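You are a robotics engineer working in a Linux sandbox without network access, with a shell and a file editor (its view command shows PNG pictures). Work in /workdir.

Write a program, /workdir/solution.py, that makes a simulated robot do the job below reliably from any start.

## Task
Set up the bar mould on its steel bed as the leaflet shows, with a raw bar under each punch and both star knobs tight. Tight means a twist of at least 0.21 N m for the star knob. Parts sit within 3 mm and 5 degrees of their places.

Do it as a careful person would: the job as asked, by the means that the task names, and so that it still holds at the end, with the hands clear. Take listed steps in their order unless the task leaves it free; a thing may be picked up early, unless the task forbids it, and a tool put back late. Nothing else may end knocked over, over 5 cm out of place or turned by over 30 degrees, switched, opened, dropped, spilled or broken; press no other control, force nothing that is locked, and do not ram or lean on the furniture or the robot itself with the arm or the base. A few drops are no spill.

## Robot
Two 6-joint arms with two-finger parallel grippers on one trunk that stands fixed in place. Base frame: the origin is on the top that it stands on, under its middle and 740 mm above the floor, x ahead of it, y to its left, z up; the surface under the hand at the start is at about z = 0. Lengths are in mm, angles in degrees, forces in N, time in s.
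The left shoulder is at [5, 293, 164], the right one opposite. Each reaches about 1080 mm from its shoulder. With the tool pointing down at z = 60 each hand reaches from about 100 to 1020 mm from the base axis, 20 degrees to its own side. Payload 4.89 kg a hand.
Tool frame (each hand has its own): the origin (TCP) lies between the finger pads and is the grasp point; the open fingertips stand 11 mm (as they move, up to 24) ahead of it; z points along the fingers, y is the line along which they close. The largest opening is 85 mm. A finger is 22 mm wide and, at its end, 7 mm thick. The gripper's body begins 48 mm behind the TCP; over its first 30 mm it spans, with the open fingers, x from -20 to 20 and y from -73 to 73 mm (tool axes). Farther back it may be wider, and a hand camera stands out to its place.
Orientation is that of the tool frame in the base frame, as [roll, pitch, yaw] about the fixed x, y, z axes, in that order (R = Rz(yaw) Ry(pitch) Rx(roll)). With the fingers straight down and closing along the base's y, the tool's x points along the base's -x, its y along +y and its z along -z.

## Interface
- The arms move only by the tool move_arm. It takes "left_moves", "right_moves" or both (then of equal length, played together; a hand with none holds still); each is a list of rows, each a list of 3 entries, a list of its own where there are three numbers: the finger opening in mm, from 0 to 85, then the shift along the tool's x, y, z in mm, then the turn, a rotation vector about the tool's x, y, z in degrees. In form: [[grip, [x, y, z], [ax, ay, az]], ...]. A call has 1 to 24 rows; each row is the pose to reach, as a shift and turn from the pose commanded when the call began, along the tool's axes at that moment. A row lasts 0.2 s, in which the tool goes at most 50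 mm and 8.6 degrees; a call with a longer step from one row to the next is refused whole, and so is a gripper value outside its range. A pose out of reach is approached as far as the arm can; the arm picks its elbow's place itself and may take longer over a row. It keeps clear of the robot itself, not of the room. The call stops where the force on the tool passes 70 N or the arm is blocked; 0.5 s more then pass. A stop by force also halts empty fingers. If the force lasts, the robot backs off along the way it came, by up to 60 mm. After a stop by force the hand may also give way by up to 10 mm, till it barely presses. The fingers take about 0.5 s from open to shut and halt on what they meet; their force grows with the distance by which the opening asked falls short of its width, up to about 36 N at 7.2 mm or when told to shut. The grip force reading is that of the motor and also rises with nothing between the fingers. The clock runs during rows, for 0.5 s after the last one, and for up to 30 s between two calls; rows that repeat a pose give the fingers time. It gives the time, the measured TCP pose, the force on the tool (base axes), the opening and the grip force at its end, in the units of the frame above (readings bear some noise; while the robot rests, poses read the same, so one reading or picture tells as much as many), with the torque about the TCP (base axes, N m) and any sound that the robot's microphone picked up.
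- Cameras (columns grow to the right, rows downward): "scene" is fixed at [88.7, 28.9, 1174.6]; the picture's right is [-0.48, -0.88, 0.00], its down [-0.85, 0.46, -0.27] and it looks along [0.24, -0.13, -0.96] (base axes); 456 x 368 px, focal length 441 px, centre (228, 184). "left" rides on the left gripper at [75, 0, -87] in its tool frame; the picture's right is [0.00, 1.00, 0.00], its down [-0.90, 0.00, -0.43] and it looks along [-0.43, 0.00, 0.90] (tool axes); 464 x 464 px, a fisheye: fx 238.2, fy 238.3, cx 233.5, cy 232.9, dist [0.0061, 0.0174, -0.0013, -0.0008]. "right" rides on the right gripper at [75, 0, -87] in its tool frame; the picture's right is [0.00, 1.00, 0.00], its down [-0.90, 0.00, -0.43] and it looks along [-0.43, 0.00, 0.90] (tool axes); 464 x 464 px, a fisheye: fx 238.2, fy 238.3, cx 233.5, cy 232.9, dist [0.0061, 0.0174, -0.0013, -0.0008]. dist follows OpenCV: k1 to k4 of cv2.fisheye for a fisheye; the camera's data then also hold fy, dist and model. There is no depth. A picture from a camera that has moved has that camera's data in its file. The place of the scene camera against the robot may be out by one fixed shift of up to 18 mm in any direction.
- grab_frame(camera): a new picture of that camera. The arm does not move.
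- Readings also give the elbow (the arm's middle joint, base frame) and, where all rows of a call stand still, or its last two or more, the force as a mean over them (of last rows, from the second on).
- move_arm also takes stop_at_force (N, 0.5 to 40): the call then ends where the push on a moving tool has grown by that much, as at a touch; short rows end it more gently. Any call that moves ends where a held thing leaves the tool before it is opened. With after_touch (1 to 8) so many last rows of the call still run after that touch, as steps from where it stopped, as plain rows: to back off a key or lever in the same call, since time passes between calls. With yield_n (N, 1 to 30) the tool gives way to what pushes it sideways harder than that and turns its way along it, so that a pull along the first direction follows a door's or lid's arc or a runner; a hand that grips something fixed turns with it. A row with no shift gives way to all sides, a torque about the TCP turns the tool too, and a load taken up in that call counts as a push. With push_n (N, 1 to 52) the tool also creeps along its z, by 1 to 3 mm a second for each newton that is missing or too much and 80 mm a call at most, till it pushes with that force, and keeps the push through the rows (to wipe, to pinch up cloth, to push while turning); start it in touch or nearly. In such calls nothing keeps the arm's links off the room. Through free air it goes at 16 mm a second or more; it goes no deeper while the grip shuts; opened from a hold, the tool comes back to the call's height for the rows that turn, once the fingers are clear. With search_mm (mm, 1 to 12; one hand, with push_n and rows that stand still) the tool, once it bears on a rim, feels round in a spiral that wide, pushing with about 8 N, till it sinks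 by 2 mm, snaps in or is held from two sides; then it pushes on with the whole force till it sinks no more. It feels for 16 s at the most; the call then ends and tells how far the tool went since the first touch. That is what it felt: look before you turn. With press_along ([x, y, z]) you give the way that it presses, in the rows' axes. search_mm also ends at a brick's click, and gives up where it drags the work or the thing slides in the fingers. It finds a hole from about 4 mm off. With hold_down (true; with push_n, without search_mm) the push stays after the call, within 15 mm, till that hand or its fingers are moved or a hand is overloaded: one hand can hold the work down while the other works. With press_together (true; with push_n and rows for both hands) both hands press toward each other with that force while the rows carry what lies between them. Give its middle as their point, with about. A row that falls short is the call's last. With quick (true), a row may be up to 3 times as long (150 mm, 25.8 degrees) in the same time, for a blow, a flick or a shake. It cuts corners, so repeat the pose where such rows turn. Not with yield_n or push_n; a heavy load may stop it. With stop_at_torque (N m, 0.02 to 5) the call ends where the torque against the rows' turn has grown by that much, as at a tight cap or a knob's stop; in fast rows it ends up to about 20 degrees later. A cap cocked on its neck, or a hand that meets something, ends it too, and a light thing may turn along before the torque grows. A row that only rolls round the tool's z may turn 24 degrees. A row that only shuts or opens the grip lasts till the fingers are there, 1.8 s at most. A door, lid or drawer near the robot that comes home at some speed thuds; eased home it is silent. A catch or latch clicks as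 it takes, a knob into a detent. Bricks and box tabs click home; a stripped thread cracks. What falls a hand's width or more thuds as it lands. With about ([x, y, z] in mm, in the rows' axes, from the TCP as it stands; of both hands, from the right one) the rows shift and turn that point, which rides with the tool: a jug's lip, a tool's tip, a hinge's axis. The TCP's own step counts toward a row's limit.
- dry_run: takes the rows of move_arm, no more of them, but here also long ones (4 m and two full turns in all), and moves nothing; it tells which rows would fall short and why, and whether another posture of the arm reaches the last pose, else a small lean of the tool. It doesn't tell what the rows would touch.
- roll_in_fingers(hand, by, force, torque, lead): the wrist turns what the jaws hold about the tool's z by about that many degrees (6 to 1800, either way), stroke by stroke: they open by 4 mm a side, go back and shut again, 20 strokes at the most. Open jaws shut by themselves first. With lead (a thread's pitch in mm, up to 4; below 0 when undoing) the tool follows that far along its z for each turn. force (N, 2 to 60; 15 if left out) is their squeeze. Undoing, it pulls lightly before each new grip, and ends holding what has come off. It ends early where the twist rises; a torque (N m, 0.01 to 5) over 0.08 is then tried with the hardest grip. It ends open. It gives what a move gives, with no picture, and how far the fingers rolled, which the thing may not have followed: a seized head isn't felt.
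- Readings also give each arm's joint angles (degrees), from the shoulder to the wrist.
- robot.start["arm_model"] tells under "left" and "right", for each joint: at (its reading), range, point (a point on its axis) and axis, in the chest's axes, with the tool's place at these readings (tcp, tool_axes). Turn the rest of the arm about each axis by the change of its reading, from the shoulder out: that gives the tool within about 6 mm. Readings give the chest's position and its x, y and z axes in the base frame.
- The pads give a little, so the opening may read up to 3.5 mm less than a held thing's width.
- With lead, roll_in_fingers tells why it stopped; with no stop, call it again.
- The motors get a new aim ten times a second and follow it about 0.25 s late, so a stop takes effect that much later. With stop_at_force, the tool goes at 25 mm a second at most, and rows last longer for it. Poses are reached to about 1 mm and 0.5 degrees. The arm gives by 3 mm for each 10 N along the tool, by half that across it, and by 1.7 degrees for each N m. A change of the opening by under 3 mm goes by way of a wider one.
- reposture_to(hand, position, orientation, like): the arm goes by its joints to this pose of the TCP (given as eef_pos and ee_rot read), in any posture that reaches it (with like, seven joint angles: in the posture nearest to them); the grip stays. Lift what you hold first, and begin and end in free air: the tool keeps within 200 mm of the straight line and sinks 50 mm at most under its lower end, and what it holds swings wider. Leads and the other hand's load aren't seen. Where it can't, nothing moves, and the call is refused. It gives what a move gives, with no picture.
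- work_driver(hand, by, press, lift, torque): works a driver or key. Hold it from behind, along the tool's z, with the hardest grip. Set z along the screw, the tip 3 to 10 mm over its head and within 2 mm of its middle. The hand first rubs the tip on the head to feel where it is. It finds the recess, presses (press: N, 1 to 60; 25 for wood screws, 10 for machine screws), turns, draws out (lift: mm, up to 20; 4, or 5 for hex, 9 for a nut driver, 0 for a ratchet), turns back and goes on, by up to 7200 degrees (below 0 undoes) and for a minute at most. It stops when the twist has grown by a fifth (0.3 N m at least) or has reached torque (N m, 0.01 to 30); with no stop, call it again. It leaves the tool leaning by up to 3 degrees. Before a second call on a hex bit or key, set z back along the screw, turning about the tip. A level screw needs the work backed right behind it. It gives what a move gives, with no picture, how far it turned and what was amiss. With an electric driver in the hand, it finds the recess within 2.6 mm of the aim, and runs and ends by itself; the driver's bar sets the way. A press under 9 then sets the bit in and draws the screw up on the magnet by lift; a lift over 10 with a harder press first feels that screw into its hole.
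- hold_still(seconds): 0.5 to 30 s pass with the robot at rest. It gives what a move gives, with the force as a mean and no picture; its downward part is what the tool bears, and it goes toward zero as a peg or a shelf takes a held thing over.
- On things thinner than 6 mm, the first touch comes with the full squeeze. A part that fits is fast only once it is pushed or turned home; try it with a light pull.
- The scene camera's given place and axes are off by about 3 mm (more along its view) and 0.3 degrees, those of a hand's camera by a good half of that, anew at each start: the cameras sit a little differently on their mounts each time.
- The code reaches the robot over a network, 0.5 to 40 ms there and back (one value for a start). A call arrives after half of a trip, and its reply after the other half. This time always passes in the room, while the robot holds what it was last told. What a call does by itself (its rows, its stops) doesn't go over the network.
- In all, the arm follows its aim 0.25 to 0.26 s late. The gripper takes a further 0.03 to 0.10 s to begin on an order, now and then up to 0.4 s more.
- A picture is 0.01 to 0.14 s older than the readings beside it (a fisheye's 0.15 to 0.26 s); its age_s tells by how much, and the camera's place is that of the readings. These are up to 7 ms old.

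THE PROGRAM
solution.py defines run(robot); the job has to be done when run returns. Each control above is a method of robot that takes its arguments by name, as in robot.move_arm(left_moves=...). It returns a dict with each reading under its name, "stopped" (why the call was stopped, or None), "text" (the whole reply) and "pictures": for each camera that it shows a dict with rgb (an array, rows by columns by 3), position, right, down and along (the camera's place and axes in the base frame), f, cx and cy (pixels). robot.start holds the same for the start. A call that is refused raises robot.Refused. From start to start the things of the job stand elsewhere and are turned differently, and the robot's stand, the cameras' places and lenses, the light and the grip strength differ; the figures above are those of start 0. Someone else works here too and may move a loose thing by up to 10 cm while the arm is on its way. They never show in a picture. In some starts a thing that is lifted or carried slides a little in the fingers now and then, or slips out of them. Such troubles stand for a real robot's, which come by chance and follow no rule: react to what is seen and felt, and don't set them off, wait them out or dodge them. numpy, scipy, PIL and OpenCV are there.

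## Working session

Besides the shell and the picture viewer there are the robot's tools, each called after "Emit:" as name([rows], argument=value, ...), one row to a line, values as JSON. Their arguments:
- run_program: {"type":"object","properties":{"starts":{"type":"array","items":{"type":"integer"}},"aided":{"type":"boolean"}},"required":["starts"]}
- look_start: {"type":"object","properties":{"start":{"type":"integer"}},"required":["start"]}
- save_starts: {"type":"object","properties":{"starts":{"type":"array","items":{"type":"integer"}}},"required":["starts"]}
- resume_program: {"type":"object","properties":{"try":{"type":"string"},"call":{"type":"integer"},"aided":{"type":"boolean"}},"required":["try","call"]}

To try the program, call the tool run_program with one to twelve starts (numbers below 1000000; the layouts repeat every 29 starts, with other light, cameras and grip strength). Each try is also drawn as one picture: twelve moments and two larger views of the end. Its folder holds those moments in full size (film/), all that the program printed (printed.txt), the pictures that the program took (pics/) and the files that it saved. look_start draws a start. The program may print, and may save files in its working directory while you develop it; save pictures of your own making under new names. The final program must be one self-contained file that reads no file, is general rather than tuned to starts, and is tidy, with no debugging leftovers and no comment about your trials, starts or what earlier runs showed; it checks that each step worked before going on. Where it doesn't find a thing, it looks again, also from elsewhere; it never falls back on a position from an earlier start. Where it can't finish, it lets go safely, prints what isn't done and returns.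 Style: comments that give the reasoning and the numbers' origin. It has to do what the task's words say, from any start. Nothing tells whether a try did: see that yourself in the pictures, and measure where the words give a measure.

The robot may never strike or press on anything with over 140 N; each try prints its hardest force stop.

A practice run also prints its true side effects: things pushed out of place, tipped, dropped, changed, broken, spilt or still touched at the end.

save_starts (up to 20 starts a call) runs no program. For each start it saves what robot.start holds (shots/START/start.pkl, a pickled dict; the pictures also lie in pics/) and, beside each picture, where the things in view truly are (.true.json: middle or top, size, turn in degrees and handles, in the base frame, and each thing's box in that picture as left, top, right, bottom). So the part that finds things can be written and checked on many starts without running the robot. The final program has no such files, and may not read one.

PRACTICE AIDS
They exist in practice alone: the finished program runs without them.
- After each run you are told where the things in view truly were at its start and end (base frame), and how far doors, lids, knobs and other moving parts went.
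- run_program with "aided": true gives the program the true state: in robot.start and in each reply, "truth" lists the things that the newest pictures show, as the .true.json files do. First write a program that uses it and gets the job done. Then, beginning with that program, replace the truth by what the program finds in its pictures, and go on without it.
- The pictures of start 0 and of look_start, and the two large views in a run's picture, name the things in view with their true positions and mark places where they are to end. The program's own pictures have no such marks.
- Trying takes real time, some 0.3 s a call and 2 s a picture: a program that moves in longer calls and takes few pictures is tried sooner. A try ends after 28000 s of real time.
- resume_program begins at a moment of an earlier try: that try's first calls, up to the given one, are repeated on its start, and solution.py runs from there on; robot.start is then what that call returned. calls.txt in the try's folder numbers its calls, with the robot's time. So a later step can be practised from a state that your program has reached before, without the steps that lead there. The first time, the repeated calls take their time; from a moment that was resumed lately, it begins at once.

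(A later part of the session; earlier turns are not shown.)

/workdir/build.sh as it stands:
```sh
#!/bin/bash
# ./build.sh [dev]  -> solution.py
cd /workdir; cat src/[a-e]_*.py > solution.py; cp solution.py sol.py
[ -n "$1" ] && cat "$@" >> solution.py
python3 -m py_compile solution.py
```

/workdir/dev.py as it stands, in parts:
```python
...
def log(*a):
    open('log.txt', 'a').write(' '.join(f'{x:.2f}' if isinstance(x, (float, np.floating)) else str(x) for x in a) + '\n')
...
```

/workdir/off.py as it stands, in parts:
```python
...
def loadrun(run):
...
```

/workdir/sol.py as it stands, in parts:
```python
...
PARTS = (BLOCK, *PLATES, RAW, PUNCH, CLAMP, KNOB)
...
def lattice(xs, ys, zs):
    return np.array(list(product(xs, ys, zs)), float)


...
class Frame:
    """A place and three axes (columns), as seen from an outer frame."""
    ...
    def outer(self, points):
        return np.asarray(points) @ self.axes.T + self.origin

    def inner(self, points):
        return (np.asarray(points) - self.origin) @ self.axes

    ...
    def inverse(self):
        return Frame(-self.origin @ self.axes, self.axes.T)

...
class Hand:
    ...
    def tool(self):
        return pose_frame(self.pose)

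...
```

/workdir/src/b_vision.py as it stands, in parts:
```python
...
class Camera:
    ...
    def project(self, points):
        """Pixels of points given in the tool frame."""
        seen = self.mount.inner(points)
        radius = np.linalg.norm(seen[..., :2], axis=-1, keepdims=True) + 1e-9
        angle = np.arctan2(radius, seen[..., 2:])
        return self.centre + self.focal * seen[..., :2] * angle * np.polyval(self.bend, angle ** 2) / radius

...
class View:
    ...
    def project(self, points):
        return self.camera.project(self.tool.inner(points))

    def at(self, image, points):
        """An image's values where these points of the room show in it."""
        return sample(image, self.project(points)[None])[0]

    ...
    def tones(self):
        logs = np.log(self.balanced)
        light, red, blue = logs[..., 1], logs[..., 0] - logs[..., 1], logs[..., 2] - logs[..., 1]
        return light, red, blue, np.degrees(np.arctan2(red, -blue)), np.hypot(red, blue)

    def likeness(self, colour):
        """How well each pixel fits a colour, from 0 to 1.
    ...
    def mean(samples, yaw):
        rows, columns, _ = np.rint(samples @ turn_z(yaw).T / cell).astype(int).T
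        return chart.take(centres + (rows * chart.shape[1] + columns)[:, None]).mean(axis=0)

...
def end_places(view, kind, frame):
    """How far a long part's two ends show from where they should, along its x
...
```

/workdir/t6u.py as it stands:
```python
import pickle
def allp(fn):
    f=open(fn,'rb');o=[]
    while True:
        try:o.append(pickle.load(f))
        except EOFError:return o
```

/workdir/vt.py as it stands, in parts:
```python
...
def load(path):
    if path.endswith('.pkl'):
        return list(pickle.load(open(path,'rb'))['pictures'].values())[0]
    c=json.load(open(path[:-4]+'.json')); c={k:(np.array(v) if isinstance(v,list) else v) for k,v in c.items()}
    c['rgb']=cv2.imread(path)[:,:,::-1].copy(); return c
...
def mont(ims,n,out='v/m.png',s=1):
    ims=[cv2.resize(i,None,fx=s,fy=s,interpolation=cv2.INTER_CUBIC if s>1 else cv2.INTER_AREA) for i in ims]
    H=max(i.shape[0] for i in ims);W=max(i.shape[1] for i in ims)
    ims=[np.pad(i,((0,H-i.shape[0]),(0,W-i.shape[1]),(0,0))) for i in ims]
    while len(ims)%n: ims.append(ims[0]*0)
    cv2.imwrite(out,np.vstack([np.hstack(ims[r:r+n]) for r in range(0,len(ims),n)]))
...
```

```bash
cd /workdir && cat src/d_job.py
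```

```text
# ----------------------------------------------------------- choosing grips

HOVER = 75.0    # from here the hand's camera has a whole part in view


@dataclass
class Grip:
    """One way to take hold of a thing."""
    hand: Hand
    thing: Thing
    hold: Frame    # the tool, seen from the part
    opening: float
    cost: float

    def pose(self, above=0.0):
        return self.hand.pose_of(self.thing.frame @ self.hold.raised(above))


def seatings(hand, hold, seat, obstacles):
    """The tool frames, seen from the bed, that bring a part so held into its seat,
    each after its cost. All parts but the blocks fit more than one way round."""
    kind, bed = seat.kind, hand.room.bed
    if kind is KNOB and hold.axes[2, 2] > -0.995:
        return    # it has to turn about the tool's z
    for spin in {KNOB: range(0, 360, 30), BLOCK: [0]}.get(kind, (0, 180)):
        tool = seat.frame @ level(0, 0, 0, spin) @ hold
        lowest = (bed @ tool).raised(seat.drop)
        gap = box_gap(lowest.inner(obstacles), gripper_boxes(kind.width + 6))
        posture = Posture(hand.side, lowest)
        if gap > 0.1 and all(hand.room.arm_gap(p) > MARGIN for p in (posture, Posture(hand.side, lowest.raised(60)))):
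            if kind is not KNOB or 125 < posture.twist < 163:    # a whole stroke must fit in the wrist's range
                yield 4 / max(gap, 1) + abs(posture.twist) / 200, tool


def grips(hands, thing, seat, tilts, depths=(1.0,)):
    """The ways to grip a thing with room for the fingers and the arm."""
    kind, room = thing.kind, hands[0].room
    obstacles = room.obstacles(but=thing)
    # Off the middle a part may pivot, but its near end must show well to the camera;
    # a fallen one is taken near an end, which leaves the middle to the other hand.
    best_offset = -15 if kind is seat.kind else -60
    offsets = [d for d in range(-75, 76, 15) if abs(d) < kind.length / 2 - 3]
    for heading, offset, tilt, depth in product(range(0, 360, 36 if kind is KNOB else 180), offsets, tilts, depths):
        tips = [offset, 0, 11 * np.sin(np.radians(abs(tilt))) - depth * kind.bite]
        hold = level(0, 0, 0, heading).nudged([*tips, 0, tilt, 0]) @ FINGERS_DOWN.raised(fingertip(kind.width))
        tool, hover = thing.frame @ hold, thing.frame @ hold.raised(HOVER)
        gap, play = max((min(box_gap(tool.inner(obstacles), gripper_boxes(kind.width + 2 * play)), play), play)
                        for play in (6, 4, 3, 2, 1.5))
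        opening = kind.width + 2 * play
        above = min(box_gap((thing.frame @ hold.raised(z)).inner(obstacles), gripper_boxes(opening))
                    for z in (HOVER / 2, HOVER))
        if gap < 0.3 or above < 3:
            continue
        for hand in hands:
            if min(room.arm_gap(Posture(hand.side, frame)) for frame in (tool, hover)) < MARGIN:
                continue
            pose = hand.pose_of(tool)
            cost = (abs(offset - best_offset) / 15 + abs(tilt) / 8 + 10 * (1 - depth) + 8 / gap + 20 / above
                    + max(0, -hand.side * pose[1]) / 60)
            if kind is seat.kind:    # a hold that doesn't suit the seat means putting the part down again
                cost += min((effort + abs(hand.pose_of(room.bed @ put)[5] - pose[5]) / 120
                             for effort, put in seatings(hand, hold, seat, obstacles)), default=40)
            yield Grip(hand, thing, hold, opening, cost)


def by_cost(candidates):
    return sorted(candidates, key=lambda grip: grip.cost)


# ------------------------------------------------------------------ the job

TIGHT = 0.45      # twice the task's 0.21 N m, as the wrist stops on a peak of the twist
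STROKE = 288.0    # four lobes of a knob, so that each new grip sits like the last


class Job:
    def __init__(self, robot):
        self.robot, self.room, readings = robot, Room(), dict(robot.start)
        self.hands = [Hand(name, robot, readings, self.room) for name in SIDE]
        self.hands[0].other, self.hands[1].other = self.hands[::-1]

    # ---- finding things

    def sweep(self, hand):
        """Views of the hand's half of the table, all from above the leaflet's top.
        The arm's links stay within the width of its foot, and so off any wall."""
        views = []
        for x, y, z, pitch in ((570, 290, 310, 0), (480, 80, 310, 0), (290, 120, 270, -30), (370, 300, 300, -20)):
            hand.go(downward(x, y * hand.side, z, 180, pitch))
            views.append(hand.look())
        hand.go(hand.parks[0])
        return views

    def over_bed(self, hand, heading):
        """The pose from which a hand has the whole bed in view."""
        return hand.pose_of(level(*self.room.bed.origin, heading) @ level(-40, 0, 145) @ FINGERS_DOWN)

    def circle_bed(self, hand):
        """Views of the bed from its four sides."""
        views, poses = [], [self.over_bed(hand, self.room.bed.yaw + yaw) for yaw in range(0, 360, 90)]
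        hand.make_room(*poses)
        for pose in sorted(poses, key=lambda pose: -hand.side * pose[5]):
            if way := hand.route(pose):
                hand.go(*way)
                views.append(hand.look())
        return views

    def first_survey(self):
        room = self.room
        for hand in sorted(self.hands, key=lambda hand: -hand.side * hand.aim[1]):
            hand.go(hand.parks[0])
        views = [view for hand in self.hands for view in self.sweep(hand)]
        room.corner, room.sheet = find_corner(views), find_leaflet(views)
        beds = search(views, BED, BED.height, room.area, cell=3)
        if room.sheet is None or not beds:
            raise Setback("the bed or the leaflet was not seen")
        room.bed = beds[0].frame
        close = [view for hand in self.hands[::-1] for view in self.circle_bed(hand)]
        room.bed, scatter = calibrate(views + close, room.bed)
        log("bed", room.bed.origin, room.bed.yaw, scatter, "sheet", room.sheet.origin, room.sheet.yaw, room.corner)
        self.take_stock(views)

    def survey(self):
        for hand in sorted(self.hands, key=lambda hand: hand.aim[2]):
            hand.travel(hand.parks[0])
            hand.set_grip(OPEN)
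        self.take_stock([view for hand in self.hands for view in self.sweep(hand)])

    def take_stock(self, views):
        room = self.room
        room.things = search(views, RACK, RACK.height, room.area, least=0.3)[:1]
        for kind in PARTS:
            if not room.empty_seats(kind):
                continue
            kept = [thing for thing in find_parts(views, kind, room)
                    if (abs(room.bed.inner(thing.frame.origin)[:2]) > (BED.length / 2, BED.width / 2)).any()]
            log("stock", kind.name, [(*t.frame.origin.astype(int).tolist(), round(t.frame.yaw), round(float(t.score), 2)) for t in kept])
            room.things += kept[:len(room.empty_seats(kind))]

    def sight(self, hand, thing, kind):
        """Measure afresh, from where the hand is, how and where a part lies."""
        view = hand.look()
        seen = max((measure(view, shape, frame) for shape in shapes(kind) for frame in self.room.rests(shape, thing.frame)),
                   key=lambda seen: seen.score + 0.1 * (seen.kind is kind))
        if seen.score < 0.6:
            raise Setback(f"the {kind.name} is not where it was seen")
        thing.kind, thing.frame = seen.kind, seen.frame

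    def watch_bed(self, hand, heading):
        """Look down on the bed, which is loose and may have moved; gives the view."""
        room = self.room
        for _ in range(3):
            pose = self.over_bed(hand, heading)
            pose = self.over_bed(hand, heading - 25 * np.fix(Posture(hand.side, pose_frame(pose)).twist / 160))
            hand.make_room(pose, hand.aim)
            hand.travel(pose)
            view = hand.look()
            frame, good = fit([view], BED, room.bed, (2, 2, 0.01, 0.01, 0.01, 2), (6, 3, 2))
            log("  bed", room.bed.inner(frame.origin), frame.yaw - room.bed.yaw, good)
            if np.nanmean([*good[1::2], 0.5]) > 0.55 and np.nanmax([*good[::2], 0]) > 0.4:
                x, y, _ = room.bed.inner(frame.origin)
                change = np.array([x, y, 0, wrap(frame.yaw - room.bed.yaw)])
                slight = (abs(change) < (1, 1, 1, 0.5)).all()    # as likely to be noise as to be real
                room.bed = room.bed @ level(*change * (0.5 if slight else 1))
                return view
            self.find_bed(hand)
        raise Setback("the bed was not seen")

    def find_bed(self, hand):
        """Find the bed again after it was moved."""
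        log("  BED MOVED")
        hand.go(at_least(hand.aim, 150))
        hand.make_room(downward(380, 0, 280, 180))
        hand.travel(downward(380, 0, 280, 180))
        beds = search([hand.look()], BED, BED.height, self.room.area, least=0.3, cell=3)
        if not beds:
            raise Setback("the bed was not seen")
        x, y, z = beds[0].frame.origin
        self.room.bed = level(x, y, z, self.room.bed.yaw + wrap(beds[0].frame.yaw - self.room.bed.yaw, 180))
        self.room.bed, _ = fit(self.circle_bed(hand), BED, self.room.bed)

    # ---- taking and giving

    def approach(self, things, seat, near=None):
        """Bring a hand over one of the things, ready for the best grip that it can reach."""
        def change(grip):
            return 3 * (grip.hand is not near.hand) + leg_length(grip.pose(HOVER), near.hand.aim) / 100 if near else 0

        candidates = []
        for tilts, depths, limit in (([0], [1], 15), ((-15, 15, -30, 30), [1], 30), ((0, -20, 20, -40), (0.7, 0.4), np.inf)):
            candidates += [replace(grip, cost=grip.cost + change(grip))
                           for thing in things for grip in grips(self.hands, thing, seat, tilts, depths)]
            for grip in by_cost(grip for grip in candidates if grip.cost < limit)[:25]:
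                hand, hover = grip.hand, grip.pose(HOVER)
                grip.cost = np.inf
                if hand.make_room(hover, grip.pose()):
                    hand.set_grip(grip.opening)
                    if way := hand.route(hover, then=[grip.pose()]):
                        if near and change(grip) < 0.6:
                            return grip, True
                        hand.go(*way)
                        return grip, False
        raise Setback(f"no {seat.kind.name} was found within reach")

    def take(self, seat):
        """Pick up a part for this seat; gives the hand that holds it."""
        things = [thing for thing in self.room.things if thing.kind.name == seat.kind.name]
        grip, ready = self.approach([thing for thing in things if thing.kind is not seat.kind] or things, seat)
        for _ in range(4):    # the close look can show that another grip is needed
            self.sight(grip.hand, grip.thing, seat.kind)
            grip, ready = self.approach([grip.thing], seat, near=grip)
            if ready:
                self.close_on(grip)
                self.room.things.remove(grip.thing)
                grip.hand.go(shifted(grip.hand.aim, HOVER * UP), pace=12)
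                return grip.hand
        raise Setback(f"no steady grip was found on the {seat.kind.name}")

    def close_on(self, grip):
        hand, thing, kind = grip.hand, grip.thing, grip.thing.kind
        log("  grip", hand.name, grip.hold.origin, grip.pose(), grip.opening, hand.readings["clock"])
        clear = kind.bite + 4 + max(LOOSE_TOP - thing.frame.origin[2], 0)
        hand.line_up(grip.pose(clear))
        if hand.feel(grip.pose()[:3] - grip.pose(clear)[:3], 7, step=5) and dist(hand.pose[:3], grip.pose()[:3]) > 2.5:
            raise Setback(f"the fingers met something beside the {kind.name}")
        hand.set_grip(kind.width - 4.5 if kind.name == RAW.name else 0.0)    # paste gets half the squeeze
        log("  closed", hand.width, hand.reading("grip_force"), hand.pose - grip.pose())
        # The pads centre the part and turn it their way; along them it stays where it lay.
        place = thing.frame.inner(hand.tool.origin)
        place -= grip.hold.axes[:, 1] * (grip.hold.axes[:, 1] @ place)
        if kind is RAW and hand.width < RAW.height + 1.5:
            kind, place = FALLEN[RAW], place - (RAW.width - RAW.height) * UP
        load = hand.load = Thing(kind, Frame(place, grip.hold.axes).inverse())
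        load.ends = self.ends_in_hand(hand, hand.look())
        log("  held", load.ends)
        if not hand.holds or abs(load.ends[0]) > 4:
            hand.load = None
            raise Setback(f"the fingers missed the {kind.name}")

    def ends_in_hand(self, hand, view):
        """How the held part's ends show: first the one that the camera sees best."""
        if hand.load.kind is KNOB:
            return np.zeros(2)
        ends = end_places(view, hand.load.kind, view.tool @ hand.load.frame)
        ends = ends if hand.load.frame.axes[0, 0] > 0 else -ends[::-1]
        return ends[::-1] if np.isnan(ends[0]) else ends

    def hand_over(self, giver, seat):
        """Right a part that lay on its side: the hands meet at a right angle."""
        taker, kind = giver.other, seat.kind
        pose = downward(400, 0, 260, 180, roll=45 * giver.side)
        giver.make_room(pose)
        giver.travel(pose)
        middle = giver.tool @ giver.load.frame @ level(0, 0, -kind.width / 2)
        top = max((middle.nudged([0, 0, 0, roll, 0, 0]) for roll in (-90, 90)), key=lambda frame: frame.axes[2, 2])
        thing = Thing(kind, top @ level(0, 0, kind.height / 2))
        for _ in range(2):
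            for grip in by_cost(grips([taker], thing, seat, [0])):
                taker.set_grip(grip.opening)
                if abs(grip.pose()[0] - pose[0]) > 44 and (way := taker.route(grip.pose(HOVER), then=[grip.pose()])):
                    break
            else:
                raise Setback(f"the {taker.name} hand can't take the {kind.name} over")
            taker.go(*way)
            seen = measure(taker.look(), kind, thing.frame, (8, 4, 0.01, 0.01, 0.01, 8))
            if seen.score < 0.5:
                raise Setback(f"the {kind.name} was not seen in the {giver.name} hand")
            thing.frame = seen.frame
        self.close_on(grip)
        giver.let_go()
        giver.go(shifted(giver.aim, -HOVER * giver.tool.axes[:, 2]), pace=12)
        return taker

    def put_down(self, hand):
        """Stand what the hand holds on the nearest free patch of the table."""
        room, kind = self.room, hand.load.kind
        obstacles = room.obstacles()
        spots = [level(x, y, kind.height, yaw) for x, y, yaw in
                 product(range(180, 661, 30), range(-360, 361, 30), range(0, 360, 90))]
        poses = [hand.pose_of(spot @ hand.load.frame.inverse()) for spot in spots if room.on_table(spot.origin)
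                 and not (abs(spot.inner(obstacles)[:, :2]) < (kind.length / 2 + 20, kind.width / 2 + 35)).all(axis=1).any()]
        poses = [pose for pose in poses if all(
            room.arm_gap(Posture(hand.side, pose_frame(p))) > 2 * MARGIN for p in (pose, downward(*pose[:2], 110, 180)))]
        for pose in sorted(poses, key=lambda pose: leg_length(hand.aim, pose))[:12]:
            above = shifted(pose, (LOOSE_TOP + 15) * UP)
            if hand.make_room(pose, above) and (way := hand.route(above, then=[pose])):
                hand.go(*way)
                hand.feel(-(LOOSE_TOP + 18) * UP, 6, step=4)
                log("  put down", pose, hand.pose - pose)
                if hand.pose[2] < pose[2] + 10:
                    room.things.append(Thing(kind, hand.tool @ hand.load.frame))
                    hand.let_go()
                hand.rise(HOVER)
                if not hand.load:
                    return
        raise Setback(f"there is no free place for the {kind.name}")

    # ---- fitting

    def insert(self, hand, seat):
        """Bring the held part into its seat as far as the fingers can go."""
        kind, room = seat.kind, self.room
        ways = [(cost + abs(hand.pose_of(room.bed @ tool)[5] - hand.aim[5]) / 120, tool)
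                for cost, tool in seatings(hand, hand.load.frame.inverse().raised(1), seat, room.obstacles())]
        if not ways:
            raise Setback(f"the {kind.name} needs another grip")
        tool = min(ways, key=lambda way: way[0])[1].raised(-1)
        self.watch_bed(hand, (room.bed @ tool).yaw)
        above = hand.pose_of(room.bed @ tool.raised(seat.travel + 18))
        hand.make_room(above, hand.aim)
        hand.travel(above)
        slide = self.ends_in_hand(hand, hand.look()) - hand.load.ends
        log("  slide", slide, hand.width)
        if abs(slide[0]) > 5:
            raise Setback(f"the {kind.name} slid in the fingers")
        if abs(slide[0]) > 0.7:
            tool = level(*-slide[0] * turn_z(tool.yaw)[:, 0]) @ tool
        for aside in ((0, 0), (0, 0), (1, 0), (-1, 0), (0, 0.8), (0, -0.8), (2, 0), (-2, 0)):
            home = hand.pose_of(room.bed @ level(*aside, 0) @ tool)
            hand.line_up(shifted(home, (seat.travel + 5) * UP))
            log("  lined", hand.pose - home)
            if self.sink(hand, seat, home[2]):
                return home
        raise Setback(f"the {kind.name} did not go in")

    def sink(self, hand, seat, home_z):
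        """Lower the held part, harder only once it has entered; tells whether it got down."""
        goal = home_z + seat.drop
        for force in (7, 12, 12):
            hand.feel((goal - hand.aim[2] - (0 if seat.drop else 2)) * UP, force, step=2.5)
            log("  insert", hand.pose[2] - goal, bool(hand.readings["stopped"]))
            if seat.kind is KNOB:    # its bore is plain for the first 2.7 mm
                return hand.pose[2] < goal + seat.travel - 1 and self.catch_thread(hand)
            if hand.pose[2] < goal + 1.7:
                return True
            if hand.pose[2] > home_z + seat.travel - 6:
                break
        return False

    def catch_thread(self, hand):
        """Give the held knob its first stroke; a light pull tells whether it has caught."""
        start = hand.aim
        if hand.screw(STROKE, 0.25, 13, press=1) > STROKE - 1:
            hand.play([shifted(hand.aim, 3.5 * UP)] * 4)
            log("  pull", hand.reading("force"))
            if hand.reading("force")[2] < -3:
                hand.play([shifted(hand.aim, -2.5 * UP)])
                return True
        hand.go(shifted(start, UP))
        return False

    def run_down(self, hand, home):
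        """Screw the knob down till just over the clamp: tightened alone, it would tip the clamp."""
        hand.load = None
        while (angle := min((hand.aim[2] - home[2] - 0.4) * 360 / PITCH, STROKE)) > 30:
            hand.set_grip(KNOB.width + 12)
            hand.screw(-STROKE, 1.0, 23)
            hand.set_grip(0.0)
            if hand.screw(angle, TIGHT, 20) < STROKE - 1:
                break
        hand.set_grip(KNOB.width + 12)

    def take_up(self, hand, seat):
        """Turn a knob on by half a millimetre at most; tells whether it was tight already."""
        knob = lobe_turn(self.watch_bed(hand, hand.aim[5]), self.room.bed @ seat.frame)
        poses = [hand.pose_of(knob @ level(0, 0, fingertip(KNOB.width) - KNOB.bite, yaw) @ FINGERS_DOWN)
                 for yaw in range(0, 360, 36)]
        pose = min(poses, key=lambda pose: abs(Posture(hand.side, pose_frame(pose)).twist - STROKE / 4))
        hand.set_grip(KNOB.width + 12)
        hand.travel(shifted(pose, 30 * UP))
        if hand.feel(-30 * UP, 7, step=5):
            raise Setback("the fingers met something beside the star knob")
        hand.set_grip(0.0)
        if abs(hand.width - KNOB.width) > 4:
            seat.filled = False
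            raise Setback("a star knob is not on its stud")
        turned = hand.screw(STROKE / 2, TIGHT, 6)
        hand.set_grip(KNOB.width + 12)
        hand.rise(30)
        return turned < 15

    def tighten(self):
        """Tighten the knobs by turns, so that the clamp stays level."""
        hand = min(self.hands, key=lambda hand: hand.aim[2])
        for _ in range(10):
            if all([self.take_up(hand, seat) for seat in self.room.seats if seat.kind is KNOB]):
                return
        raise Setback("the star knobs did not get tight")

    def fingertips_at(self, hand, frame):
        """The pose that puts the shut fingers on a frame's origin, along its x."""
        poses = [hand.pose_of(frame @ level(0, 0, fingertip(0), yaw) @ FINGERS_DOWN) for yaw in (0, 180)]
        return min(poses, key=lambda pose: abs(pose[5] - hand.aim[5]) + 360 * (abs(Posture(hand.side, pose_frame(pose)).twist) > 155))

    def height_at(self, hand, seat, end):
        """Feel with shut fingers how far one end of a part stands too high. Over
        a raw bar the thin fingertips reach only 4 mm into the channel."""
        top = self.room.bed @ seat.frame.raised(max(WALL.height - 4 - seat.frame.origin[2], 0))
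        pose = self.fingertips_at(hand, top @ level(55 * end, 0, 0))
        hand.set_grip(0.0)
        hand.travel(shifted(pose, 28 * UP))
        hand.feel(-(28 if seat.kind is RAW else 32) * UP, 7, step=4)
        height = hand.pose[2] - pose[2]
        hand.go(shifted(pose, 28 * UP))
        log("  probe", height)
        return height

    def nudge(self, hand, seat, end):
        """Ease in an end that hangs on the mould's rim: centre it between the
        fingers, then push it off the end block."""
        kind, bed = seat.kind, self.room.bed
        pinch = self.fingertips_at(hand, bed @ seat.frame @ level(60 * end, 0, seat.drop - kind.bite))
        hand.travel(shifted(pinch, 25 * UP))
        hand.set_grip(kind.width + 12)
        hand.feel(-25 * UP, 5)
        hand.set_grip(kind.width - 3)
        hand.set_grip(kind.width + 6)
        hand.rise(25)
        hand.set_grip(0.0)
        push = self.fingertips_at(hand, bed @ level(end * (kind.length / 2 + 35), seat.frame.origin[1], WALL.height + 2.5))
        hand.travel(shifted(push, 45 * UP))
        hand.feel(-45 * UP, 5, step=5)
        hand.feel(-end * 23.5 * bed.axes[:, 0], 4)    # half a finger's width short of the end's place
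        hand.go(shifted(hand.aim, 4 * end * bed.axes[:, 0]))
        hand.rise(45)

    def press_home(self, hand, seat):
        """Make sure that a part which fell the last of its way is down at both ends."""
        for end in (-1, 1):
            for tries_left in (2, 1, 0):
                if abs(self.height_at(hand, seat, end)) < 2.2:
                    break
                if not tries_left:
                    raise Setback(f"the {seat.kind.name} did not sink into its channel")
                self.nudge(hand, seat, end)

    def shows(self, hand, seat):
        """Look from above whether a seat has its part."""
        share = coverage(self.watch_bed(hand, hand.aim[5]), seat.kind, self.room.bed @ seat.frame)
        log("  shows", share)
        return share > 0.3

    def fill(self, seat):
        hand = self.take(seat)
        if hand.load.kind is not seat.kind:
            hand = self.hand_over(hand, seat)
        home = self.insert(hand, seat)
        if seat.kind is KNOB:
            self.run_down(hand, home)
        else:
            hand.let_go()
        hand.rise(seat.kind.bite + 20)
        if seat.drop:
            self.press_home(hand, seat)
        if not self.shows(hand, seat):
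            raise Setback(f"the {seat.kind.name} is not in its place")
        seat.filled = True

    def free_hands(self):
        for hand in self.hands:
            if hand.load and not hand.holds:
                hand.load = None
            if not hand.load and hand.width > hand.grip + 1.5:
                hand.set_grip(hand.width + 6)
            if hand.aim[2] < 140:
                hand.go(at_least(hand.aim, min(hand.aim[2] + 50, 140)), pace=12)
        for hand in self.hands:
            if hand.load:
                self.put_down(hand)


def run(robot):
    job = Job(robot)
    job.first_survey()
    for seat in [seat for seat in job.room.seats if not seat.filled]:
        for _ in range(3):
            try:
                log("SEAT", seat.kind.name, job.hands[0].readings["clock"], round(time.time() - T0), round(time.process_time()))
                job.fill(seat)
                break
            except Setback as setback:
                log("SETBACK", setback)
                job.free_hands()
                job.survey()
        else:
            return
    log("SEAT tighten", job.hands[0].readings["clock"])
    job.tighten()
    for hand in sorted(job.hands, key=lambda hand: hand.aim[2]):
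        hand.travel(hand.parks[0])
    log("SEAT DONE", job.hands[0].readings["clock"], round(time.time() - T0))
```

```bash
cd /workdir && cat dev.py && echo ------- && cat res.py nf.py && echo ------ && cat off.py && echo ----- && cat t6.py && echo ---- && cat lg.sh vt.py && ls runs | tail -30 && df -h /workdir | tail -1
```

```text
# ---- development hooks
import pickle, time
np.set_printoptions(precision=2, suppress=True, linewidth=250)
def log(*a):
    open('log.txt', 'a').write(' '.join(f'{x:.2f}' if isinstance(x, (float, np.floating)) else str(x) for x in a) + '\n')
_std = ('clock', 'left_', 'right_', 'chest', 'left joints', 'right joints')
def sound(hand):
    return (hand.readings['stopped'] or '')[:90]
_look = Hand.look
_n = [0]
def _l(self):
    v = _look(self)
    pickle.dump(dict(n=_n[0], h=self.name, pose=self.pose, width=self.width, spheres=v.spheres, mount=(v.camera.mount.origin, v.camera.mount.axes),
                     sheet=self.room.sheet and self.room.sheet.origin, bed=self.room.bed and (*self.room.bed.origin, self.room.bed.yaw)), open('views.pkl', 'ab'))
    open('log.txt', 'a').write(f'<{_n[0]}>')
    v.n = _n[0]; _n[0] += 1
    return v
Hand.look = _l
def _cf(self, poses):
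    halves = [half for pair in zip([self.aim, *poses], poses) for half in (np.mean(pair, axis=0), pair[1])]
    t = self.robot.dry_run(**self.rows(halves))["text"]
    if "would fall short" in t: log("   dry", self.name, self.aim, [p.round().tolist() for p in poses], t[:500])
    return "would fall short" not in t
Hand.can_follow = _cf
_note = Hand.note
def _nt(self, reply, aim=None):
    extra = [l for l in reply['text'].split('\n') if not l.startswith(_std + ('stops so far', 'stopped in row'))]
    if extra: log("   !!", reply['clock'], extra)
    return _note(self, reply, aim)
Hand.note = _nt
T0 = time.time()

_ep = end_places
def end_places(view, kind, frame):
    r = _ep(view, kind, frame)
    pickle.dump(dict(n=view.n, kind=kind.name, width=kind.width, frame=(frame.origin, frame.axes), r=r), open('ends.pkl', 'ab'))
    return r
_play = Hand.play
def _pl(self, poses, **o):
    t, z = self.readings["clock"], self.pose[2]
    try:
        return _play(self, poses, **o)
    except Setback:
        log("   SLIP", round(z), '->', self.pose[:3].round(), round(self.readings["clock"] - t, 1), (self.readings["stopped"] or "")[:18])
        raise
Hand.play = _pl
-------
_ms = mould_seats
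def mould_seats():
    s = _ms()
    for k in s[:NFILLED]: k.filled = True
    return s
NFILLED=18
------
from sol import *
import sol, pickle, glob, json, time
np.set_printoptions(precision=2, suppress=True, linewidth=250)
sol.log=print
def loadrun(run):
    run=sorted(glob.glob(f'runs/{run}*'))[0]
    ms=[];f=open(run+'/views.pkl','rb')
    while True:
        try: ms.append(pickle.load(f))
        except EOFError: break
    fs=sorted((f for f in glob.glob(run+'/pics/*.png') if '/000_' not in f and 'scene' not in f),key=lambda f:int(f.split('/')[-1].split('_')[0]))
    if int(run.split('/')[-1][:3])>21: fs=fs[len(fs)-len(ms):]
    room=Room(); cams={}; V=[]
    if ms[-1]['bed'] is not None: room.bed=level(*ms[-1]['bed'])
    for m,f in zip(ms,fs):
        assert m['h'] in f,f
        rgb=cv2.imread(f)[:,:,::-1].copy(); tool=pose_frame(m['pose'])
        if m['h'] not in cams:
            c=json.load(open(f[:-4]+'.json')); c['rgb']=rgb; cams[m['h']]=Camera(c,tool)
        cams[m['h']].mount=Frame(*m['mount'])
        v=View(rgb,cams[m['h']],tool,min(m['width'],85),m['spheres'],room); v.file=f; V.append(v)
    room.corner,room.sheet=find_corner(V[:8]),find_leaflet(V[:8])
    return room,V
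def show(V,idx,n=4,s=1):
    import vt; vt.mont([cv2.imread(V[i].file) for i in idx],n,s=s)
-----
from off import *
import sys, vt
from t6u import allp
ims=[]
for run in sys.argv[2:]:
    room,V=loadrun(run); E=allp(f'runs/{run}/ends.pkl')
    prev=None
    for e in E:
        v=V[e['n']]
        fr=Frame(*e['frame']); kind=[k for k in PARTS if k.name==e['kind']][0]
        if abs(v.tool.inner(fr.origin)[2])>40 or abs(v.opening-kind.width)>2: continue
        s=np.sign((v.tool.inverse()@fr).axes[0,0])
        r=end_places(v,kind,fr); k=0 if s>0 else 1; en=s
        if np.isnan(r[k]): k=1-k; en=-s
        r=r[k]*s
        u,w=v.project(fr.outer([en*kind.length/2,0,0]))
        im=cv2.getRectSubPix(cv2.imread(v.file),(40,44),(float(u),float(w)))
        im=cv2.resize(im,None,fx=3,fy=3,interpolation=cv2.INTER_CUBIC)
        cv2.putText(im,f"{run[9:]}:{e['n']} {r:.1f}",(2,12),0,.42,(0,255,0)); cv2.line(im,(0,66),(34,66),(0,255,0))
        if prev and prev[0]==e['n']-2 and abs(prev[1]-r)>float(sys.argv[1]): ims+=[prev[2],im]
        prev=(e['n'],r,im)
vt.mont(ims[:48],12)
----
#!/bin/bash
for R in /workdir/runs/$1*; do echo -n "${R##*/}: "
grep -E "SEAT|slide|SETB|MOVED|!!|SLIP|nudge|AGAIN|no way|pull" $R/log.txt | sed -E 's/<[0-9]+>//g; s/SEAT (end |brass |side |star )?([a-z]{3}).*/|\2/; s/ +/ /g; s/ slide \[ ?([-0-9.a-z]+).*/ \1/; s/SETBACK the/ !/; s/pull \[.* ([-0-9.]+) ?\]/p\1/' | cut -c1-150 | tr -d '\n'; echo; tail -3 $R/printed.txt | cut -c1-200; done
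import cv2, numpy as np, pickle, json, glob, os
def load(path):
    if path.endswith('.pkl'):
        return list(pickle.load(open(path,'rb'))['pictures'].values())[0]
    c=json.load(open(path[:-4]+'.json')); c={k:(np.array(v) if isinstance(v,list) else v) for k,v in c.items()}
    c['rgb']=cv2.imread(path)[:,:,::-1].copy(); return c
def proj(c,P):
    d=np.asarray(P,float)-c['position']
    x,y,z=d@c['right'],d@c['down'],d@c['along']
    if 'dist' not in c: return np.stack([c['cx']+c['f']*x/z,c['cy']+c['f']*y/z],-1)
    r=np.hypot(x,y)+1e-9; t=np.arctan2(r,z); k=c['dist']
    s=t*(1+k[0]*t**2+k[1]*t**4+k[2]*t**6+k[3]*t**8)/r
    return np.stack([c['cx']+c['f']*x*s,c['cy']+c['fy']*y*s],-1)
def ortho(c,ctr,yaw,z,w,h,res=0.25,grid=10):
    a=np.radians(yaw);u=np.array([np.cos(a),np.sin(a),0]);v=np.array([-np.sin(a),np.cos(a),0])
    X,Y=np.meshgrid(np.arange(-w/2,w/2,res),-np.arange(-h/2,h/2,res))
    P=np.array([ctr[0],ctr[1],z])+X[...,None]*u+Y[...,None]*v
    q=proj(c,P).astype(np.float32)
    im=cv2.remap(c['rgb'],q[...,0],q[...,1],cv2.INTER_CUBIC)[:,:,::-1].copy()
    if grid:
        for g in np.arange(-(w//2//grid)*grid,w/2,grid):
            x=int(round((g+w/2)/res)); cv2.line(im,(x,0),(x,8),(0,255,0)); cv2.putText(im,str(int(g)),(x-8,20),0,.35,(0,160,0))
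            for g2 in np.arange(-(h//2//grid)*grid,h/2,grid):
                y=int(round((h/2-g2)/res)); cv2.circle(im,(x,y),1,(0,255,0),-1)
        for g2 in np.arange(-(h//2//grid)*grid,h/2,grid):
            y=int(round((h/2-g2)/res)); cv2.putText(im,str(int(g2)),(0,y+4),0,.35,(0,160,0))
    return im
def mont(ims,n,out='v/m.png',s=1):
    ims=[cv2.resize(i,None,fx=s,fy=s,interpolation=cv2.INTER_CUBIC if s>1 else cv2.INTER_AREA) for i in ims]
    H=max(i.shape[0] for i in ims);W=max(i.shape[1] for i in ims)
    ims=[np.pad(i,((0,H-i.shape[0]),(0,W-i.shape[1]),(0,0))) for i in ims]
    while len(ims)%n: ims.append(ims[0]*0)
    cv2.imwrite(out,np.vstack([np.hstack(ims[r:r+n]) for r in range(0,len(ims),n)]))
def ray(c,u,v):
    x=(u-c['cx'])/c['f']; y=(v-c['cy'])/c.get('fy',c['f'])
    if 'dist' in c:
        r=np.hypot(x,y); t=r; k=c['dist']
        for _ in range(20): t=r/(1+k[0]*t**2+k[1]*t**4+k[2]*t**6+k[3]*t**8)
        x,y=x/r*np.tan(t),y/r*np.tan(t)
    d=c['along']+x*c['right']+y*c['down']; return d/np.linalg.norm(d)
def tri(obs):
    A=np.zeros((3,3));b=np.zeros(3)
    for c,u,v in obs:
        d=ray(c,u,v);M=np.eye(3)-np.outer(d,d);A+=M;b+=M@c['position']
    p=np.linalg.solve(A,b); return np.round(p,1),[np.round(proj(c,p)-(u,v),1) for c,u,v in obs]
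010_start0
011_start0
012_start0
013_start0
014_start0
015_start0
016_start0
017_start0
018_start0
019_start0
020_start5
021_start5
022_start5
023_start5
024_start5
025_start5
026_start5
027_start5
028_start0
028_start1
028_start3
028_start4
029_start10
029_start11
029_start12
029_start2
029_start6
029_start7
029_start8
029_start9
/dev/vda        252G  2.3G   79G   3% /
```

View /workdir/start0/pics/000_scene.png

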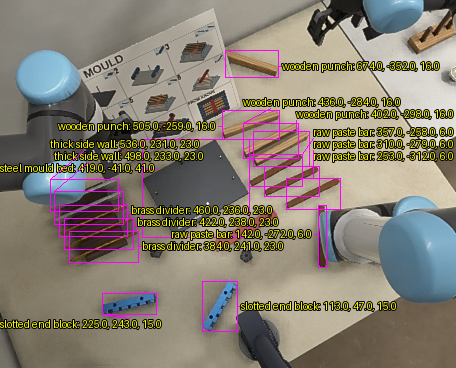

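```bash
cd /workdir && ./build.sh dev.py && ./lg.sh 029 && time python3 t6.py 0.9 029_start6 029_start7 029_start8 029_start9 029_start11 029_start12
```

```text
029_start10: |blo no way [311.01 -74.95 159.07 179.99 0. -0.01] [430. 300. 520. 180. 0. 180.] [np.float64(30.0), np.float64(-13.088295829373294)] !re is no free way for the left arm no way [311.01 -74.95 159.07 179.99 0. -0.01] [430. 300. 520. 180. 0. 180.] [np.float64(30.0), np.float64(-13.088295829373294)]
  File "solution.py", line 981, in travel
    raise Setback(f"there is no free way for the {self.name} arm")
<run_path>.Setback: there is no free way for the left arm
029_start11: |blo 0.6|blo SLIP 35 -> [212. 302. 110.] 2.20  ! end block slipped out of the fingers|blo -0.4|div -1.8|div -0.6|div -1.8|wal 1.6|wal 0.|raw 0.|raw 0.2|raw 0.|raw 0.|pun -0.2|pun -0.2|pun 0.|pun ! punch is not where it was seen|pun 0.|cla 0.|kno 0. p-9.4|kno 0. p-6.8|tig
  File "solution.py", line 1385, in tighten
    raise Setback("the star knobs did not get tight")
<run_path>.Setback: the star knobs did not get tight
029_start12: |blo SLIP 109 -> [230. 73. 121.] 2.80 stopped in row 12  ! end block slipped out of the fingers|blo -0.4|blo -0.6|div 0.4|div 0.|div 0.|wal 0.2|wal 0.8|raw 0.|raw -0.2|raw 0.2|raw 0.|pun ! fingers missed the punch|pun 1.6|pun 0.|pun 1.4 ! punch did not sink into its channel|pun 1.2 ! right arm was held up (out of reach)
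  File "solution.py", line 892, in go
    raise Setback(f"the {self.name} arm was held up ({stop or 'out of reach'})")
<run_path>.Setback: the right arm was held up (out of reach)
029_start2: |blo -0.2|blo ! end block is not where it was seen|blo ! end block is not where it was seen|blo ! end block is not where it was seen
029_start6: |blo 0.2|blo -0.4|div 0.|div 0.|div 0.2|wal 0.|wal 0.2|raw 0.|raw -0.2|raw 0.|raw -6. ! raw bar slid in the fingers|raw -0.2|pun ! fingers missed the punch|pun 1.8|pun -0.2|pun 0.2|pun 1.2|cla 0.2|kno 0. p-8.5|kno 0. p-4.7|tig
  File "solution.py", line 1385, in tighten
    raise Setback("the star knobs did not get tight")
<run_path>.Setback: the star knobs did not get tight
029_start7: |blo 0.2|blo -0.2|div -0.8|div 0.|div -0.2|wal 1.4|wal 1.8|raw 0.|raw 0.|raw 0.2|raw -0.4|pun -0.2|pun 0.|pun 0.4|pun -0.4|cla 0.|kno 0. p-5.2|kno 0. p-1.3 p-2.8 p-2.9 ! star knob did not go in|kno 0. p-9.1|tig
  File "solution.py", line 1385, in tighten
    raise Setback("the star knobs did not get tight")
<run_path>.Setback: the star knobs did not get tight
029_start8: |blo -0.2|blo -0.4|div 0.2|div 0.2|div 0.|wal 0.|wal 0.2|raw -1.|raw -0.2|raw -1.|raw 0.2|pun 1.4|pun 0.|pun no way [ 625.51 -291.05 120.25 179.93 -0.03 238.87] [399.82 111.62 159. 180. 0. 268.98] [np.float64(30.0), np.float64(30.0)] !re is no free way for the right arm|pun 0.|pun 0.2|cla 0.2|kno 0. p-7.1|kno 0. p-5.4|tig
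  File "solution.py", line 1385, in tighten
    raise Setback("the star knobs did not get tight")
<run_path>.Setback: the star knobs did not get tight
029_start9: |blo 0.|blo 0.|div 0.6|div SLIP 49 -> [370. 266. 123.] 2.20  ! brass divider slipped out of the fingers|div 0.6|div 0.2|wal -4.|wal -0.4|raw -1.2|raw -0.2|raw -0.2|raw 0.|pun 1.2|pun -0.2|pun -0.2|pun 0.|cla 0.|kno 0. p-8.4|kno 0. p-7.7|tig
  File "solution.py", line 1385, in tighten
    raise Setback("the star knobs did not get tight")
<run_path>.Setback: the star knobs did not get tight
real	0m29.195s
user	0m27.495s
sys	0m1.466s
```

View /workdir/v/m.png

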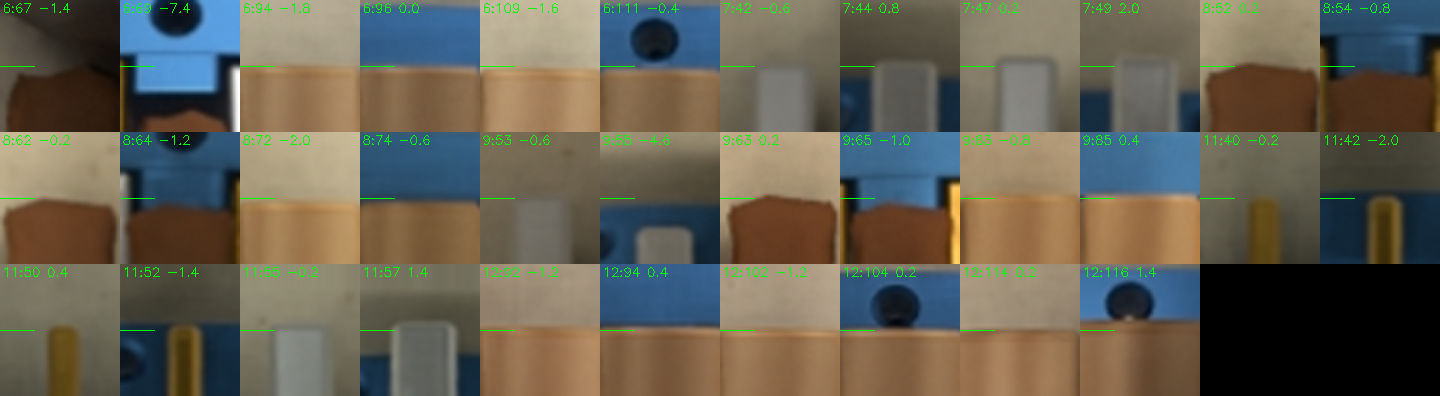

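```bash
cd /workdir && cat > t8.py <<'EOF'
from off import *
import sys, vt
from t6u import allp
out=[]
for run in sorted(glob.glob('runs/02[89]*')):
    run=run[5:]
    try: E=allp(f'runs/{run}/ends.pkl')
    except Exception as e: continue
    room,V=loadrun(run)
    for e in E:
        v=V[e['n']]
        fr=Frame(*e['frame']); kind=[k for k in PARTS if k.name==e['kind']][0]
        if abs(v.tool.inner(fr.origin)[2])>40 or abs(v.opening-kind.width)>2: continue
        s=np.sign((v.tool.inverse()@fr).axes[0,0])
        r=end_places(v,kind,fr); k=0 if s>0 else 1; en=s
        if np.isnan(r[k]): k=1-k; en=-s
        steps=np.arange(-8,14,.2)
        lines = fr.outer(lattice(en * (kind.length / 2 + steps), np.array([-1, 0, 1]) * min(kind.width / 6, 2), [0]))
        pixel = len(steps) / dist(*v.project(lines[[1, -2]]))
        g=lambda im: v.at(im,lines).reshape(len(steps),3,-1).mean(axis=1)
        out.append(dict(run=run,n=e['n'],kind=kind.name,colour=kind.colour,old=r[k]*en,pixel=pixel,bal=g(v.balanced),tones=g(np.dstack(v.tones[:3])),like=g(v.likeness(kind.colour))[:,0],lit=g(v.camera.lit.astype(np.float32))[:,0]>.99))
        for a in ('balanced','tones','clear'): v.__dict__.pop(a,None)
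pickle.dump(out,open('prof.pkl','wb')); print(len(out))
EOF
time python3 t8.py
cat > t9.py <<'EOF'
import pickle, numpy as np
from scipy.ndimage import gaussian_filter1d
from scipy.signal import find_peaks
np.set_printoptions(precision=1, suppress=True, linewidth=250)
P=pickle.load(open('prof.pkl','rb')); steps=np.arange(-8,14,.2)
def grad(p,im,s=.7): return p['lit']*p['pixel']*np.linalg.norm(gaussian_filter1d(im,s*p['pixel'],axis=0,order=1),axis=1)
def old(p): return p['old']
def rough(p,w=.2,h=.3,s=.7):
    r=grad(p,p['tones']*[.5 if p['colour']=='steel' else w,1,1],s)
    pk,_=find_peaks(r,height=max(.03,h*r.max()))
    return steps[np.r_[pk,len(steps)-1][0]]
def rough0(p): return rough(p,0)
def near(p,w=0.0):
    r=grad(p,p['tones']*[.5 if p['colour']=='steel' else w,1,1])
    pk,_=find_peaks(r,height=max(.03,.3*r.max()),distance=12)
    return steps[np.r_[pk,len(steps)-1][0]]
def near2(p): return near(p,.2)
for f in (old,rough,rough0,near,near2):
    print(f.__name__)
    for k in sorted({p['kind'] for p in P}):
        D=np.array([(f(a),f(b)) for a,b in zip(P,P[1:]) if a['kind']==k and a['run']==b['run'] and b['n']==a['n']+2])
        d=np.sort(D[:,1]-D[:,0])
        print(f'  {k:14}',len(d),'abs',np.percentile(D[:,0],[5,50,95]),np.percentile(D[:,1],[5,50,95]),'diff',d[:5],d[-5:])
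EOF
python3 t9.py
```

```text
338
old
  brass divider  18 abs [-0.3  0.1  0.6] [-1.5  0.   0.8] diff [-1.8 -1.8 -0.8 -0.6 -0.2] [0.2 0.2 0.4 0.6 0.6]
  clamp bar      5 abs [-0.2 -0.2  0.5] [-0.2  0.   0.6] diff [0.  0.  0.  0.2 0.2] [0.  0.  0.  0.2 0.2]
  end block      13 abs [-0.1  0.2  1. ] [-0.3  0.2  0.7] diff [-0.6 -0.4 -0.4 -0.4 -0.4] [0.  0.  0.2 0.2 0.6]
  punch          24 abs [-1.8 -0.1  0.4] [-0.6  0.   0.4] diff [-0.4 -0.2 -0.2 -0.2 -0.2] [1.2 1.4 1.4 1.6 1.8]
  raw bar        25 abs [-0.8  0.   0.4] [-1.2 -0.2  0.4] diff [-6.  -1.2 -1.  -1.  -0.4] [0.  0.  0.  0.2 0.2]
  side wall      12 abs [-0.6  0.2  0.9] [-2.1  0.7  1.7] diff [-4.  -0.4  0.   0.   0. ] [0.2 0.8 1.4 1.6 1.8]
rough
  brass divider  18 abs [-0.5  0.   0.4] [-1.5  0.   0.7] diff [-1.6 -1.6 -0.4 -0.2 -0.2] [0.2 0.2 0.2 0.2 1. ]
  clamp bar      5 abs [-0.4 -0.2  0.5] [-0.6 -0.2  0.4] diff [-0.2 -0.2  0.   0.   0. ] [-0.2 -0.2  0.   0.   0. ]
  end block      13 abs [-0.2  0.2  0.8] [-0.1  0.4  0.9] diff [-0.6  0.   0.   0.   0. ] [0.2 0.2 0.2 0.2 0.6]
  punch          24 abs [-2.  -0.2  0.4] [-0.6  0.2  0.6] diff [-0.4  0.   0.   0.   0. ] [1.8 1.8 1.8 2.2 2.2]
  raw bar        25 abs [-1.2 -0.2  0.2] [-1.7 -0.2  0.2] diff [-5.8 -1.2 -0.8 -0.8 -0.4] [0.  0.  0.2 0.2 0.8]
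  side wall      12 abs [-0.3  0.2  0.9] [-2.   0.7  1.6] diff [-4.  -0.4  0.   0.2  0.2] [0.2 0.8 1.  1.4 1.4]
rough0
  brass divider  18 abs [-0.5  0.   0.4] [-1.5  0.   0.7] diff [-1.6 -1.6 -0.4 -0.2 -0.2] [0.2 0.2 0.2 0.2 1. ]
  clamp bar      5 abs [-0.4 -0.2  0.5] [-0.6 -0.4  0.4] diff [-0.2 -0.2 -0.2  0.   0. ] [-0.2 -0.2 -0.2  0.   0. ]
  end block      13 abs [-0.2  0.2  0.8] [-0.1  0.4  0.9] diff [0. 0. 0. 0. 0.] [0.2 0.2 0.2 0.2 0.6]
  punch          24 abs [-2.  -0.2  0.4] [-0.6  0.1  0.6] diff [-0.4  0.   0.   0.   0. ] [1.8 1.8 1.8 2.2 2.2]
  raw bar        25 abs [-1.2 -0.2  0.2] [-3.  -0.2  0.2] diff [-5.8 -1.8 -1.2 -0.8 -0.8] [0.  0.2 0.2 0.2 0.8]
  side wall      12 abs [-0.3  0.2  0.9] [-2.   0.7  1.6] diff [-4.  -0.4  0.   0.2  0.2] [0.2 0.8 1.  1.4 1.4]
near
  brass divider  18 abs [-0.5  0.   0.4] [-0.6  0.   0.8] diff [-0.4 -0.2 -0.2 -0.2 -0.2] [0.2 0.2 0.2 0.8 1. ]
  clamp bar      5 abs [-0.4 -0.2  0.5] [-0.6 -0.4  0.4] diff [-0.2 -0.2 -0.2  0.   0. ] [-0.2 -0.2 -0.2  0.   0. ]
  end block      13 abs [-0.2  0.2  0.8] [-0.1  0.4  0.9] diff [0. 0. 0. 0. 0.] [0.2 0.2 0.2 0.2 0.6]
  punch          24 abs [-0.8  0.   0.4] [-0.6  0.1  0.6] diff [-0.4  0.   0.   0.   0. ] [0.4 0.4 0.4 0.4 1.4]
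  raw bar        25 abs [-1.2 -0.2  0.2] [-1.7 -0.2  0.2] diff [-4.  -1.2 -0.8 -0.8 -0.4] [0.  0.2 0.2 0.2 0.8]
  side wall      12 abs [-0.3  0.2  1.5] [-1.9  0.8  1.6] diff [-4.  -0.4  0.   0.2  0.2] [0.2 0.2 1.  1.4 1.4]
near2
  brass divider  18 abs [-0.5  0.   0.4] [-0.6  0.   0.8] diff [-0.4 -0.2 -0.2 -0.2 -0.2] [0.2 0.2 0.2 0.8 1. ]
  clamp bar      5 abs [-0.4 -0.2  0.5] [-0.6 -0.2  0.4] diff [-0.2 -0.2  0.   0.   0. ] [-0.2 -0.2  0.   0.   0. ]
  end block      13 abs [-0.2  0.2  0.8] [-0.1  0.4  0.9] diff [0. 0. 0. 0. 0.] [0.2 0.2 0.2 0.2 0.6]
  punch          24 abs [-0.8  0.   0.4] [-0.6  0.2  0.6] diff [-0.4  0.   0.   0.   0. ] [0.4 0.4 0.4 0.6 1.4]
  raw bar        25 abs [-1.2 -0.2  0.2] [-1.7 -0.2  0.2] diff [-4.  -1.2 -0.8 -0.8 -0.4] [0.  0.  0.2 0.2 0.8]
  side wall      12 abs [-0.3  0.2  1.5] [-1.9  0.8  1.6] diff [-4.  -0.4  0.   0.2  0.2] [0.2 0.2 1.  1.4 1.4]
real	0m48.652s
user	0m42.742s
sys	0m1.374s
```

```bash
cd /workdir && grep -E "sight|SETB|stock end" runs/029_start2/log.txt | cut -c1-200 | head -14; grep -n -B22 -A3 "did not sink" runs/029_start12/log.txt | cut -c1-160; python3 - <<'EOF'
from off import *
import vt,re
room,V=loadrun('029_start2')
t=open('runs/029_start2/log.txt').read()
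n=[int(x) for x in re.findall(r'<(\d+)>  sight end',t)]
print(n)
ims=[cv2.imread(V[n[1]].file)]
fs=sorted(glob.glob('runs/029_start12/film/*')); print(fs[-5:])
room,V=loadrun('029_start12')
ims+=[cv2.imread(V[i].file) for i in (104,115)]
vt.mont(ims,3)
EOF
```

```text
stock end block [(170, 243, 29, 99, 0.61), (40, 277, 30, 90, 0.59)]
<16>  sight end block [172.49 242.45  30.  ] 98.81 [1.   1.   1.   0.98] 0.97 0.63
  sight end block [173.73 241.5   24.  ] 96.01 [1.   0.31 0.6  0.17] 0.97 0.13
<21>  sight end block [ 42.13 287.85  30.  ] 90.52 [nan  1.  0.  1.] 0.95 0.71
  sight end block [ 45.04 287.89  24.  ] 90.43 [nan  1.  0.  0.] 0.95 0.49
SETBACK the end block is not where it was seen
<22><23><24><25><26><27><28><29>stock end block [(40, 278, 30, 90, 0.59)]
<30>  sight end block [ 41.72 287.72  30.  ] 90.54 [nan  1.  0.  1.] 0.95 0.69
  sight end block [ 44.15 287.65  24.  ] 85.13 [ nan 0.37 0.7  0.27] 0.95 0.24
SETBACK the end block is not where it was seen
<31><32><33><34><35><36><37><38>stock end block [(40, 278, 30, 90, 0.6)]
<39>  sight end block [ 41.97 287.34  30.  ] 90.75 [nan  1.  0.  1.] 0.95 0.70
  sight end block [ 45.13 287.36  24.  ] 90.15 [nan  1.  0.  0.] 0.95 0.49
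SETBACK the end block is not where it was seen
209-  shows 0.83
210-SEAT punch 674.10 749 53
211-<101>  sight punch [ 397.37 -276.43   32.  ] 85.35 [1. 1. 1. 1.] 0.98 0.90
212-  sight punch [ 397.02 -277.84   18.  ] 79.53 [0.   0.18 1.   0.16] 0.97 0.10
213-  grip right [15.   -0.   13.39] [ 398.58 -261.48   45.39  180.     -0.    265.35] 30 678.80
214-  closed 17.70 39.8 [-0.88  0.18  0.71  0.    0.2   0.05]
215-<102>  held [-1.2 -0.2]
216-<103>  bed [ 0.18 -0.22 -0.  ] 0.05 [1.   1.   1.   0.99]
217-<104>  slide [ 1.4 -0.8] 17.70
218-  lined [-0.21  0.02 23.84  0.01  0.02 -0.01]
219-  insert 2.74 True
220-  lined [-0.01 -0.38 22.74  0.11 -0.18 -0.01]
221-  insert 2.34 True
222-  lined [-1.36 -0.28 23.74  0.01 -0.58 -0.01]
223-  insert 2.54 False
224-  lined [-0.17  0.71 23.64  0.31  0.12 -0.21]
225-  insert 1.94 False
226-  lined [ 0.38 -0.04 23.74 -0.09  0.42 -0.21]
227-  insert 1.44 False
228-  probe 3.35
229-  probe 3.45
230-  probe 3.25
231:SETBACK the punch did not sink into its channel
232-<105><106><107><108><109><110><111><112>stock punch [(540, -305, 32, 90, 0.76)]
233-stock clamp bar [(98, -189, 27, 95, 0.71)]
234-stock star knob [(301, 14, 22, 9, 0.85), (142, -43, 21, -30, 0.85)]
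[16, 21, 30, 39]
['runs/029_start12/film/07_365s.png', 'runs/029_start12/film/08_453s.png', 'runs/029_start12/film/09_621s.png', 'runs/029_start12/film/10_725s.png', 'runs/029_start12/film/11_824s.png']
```

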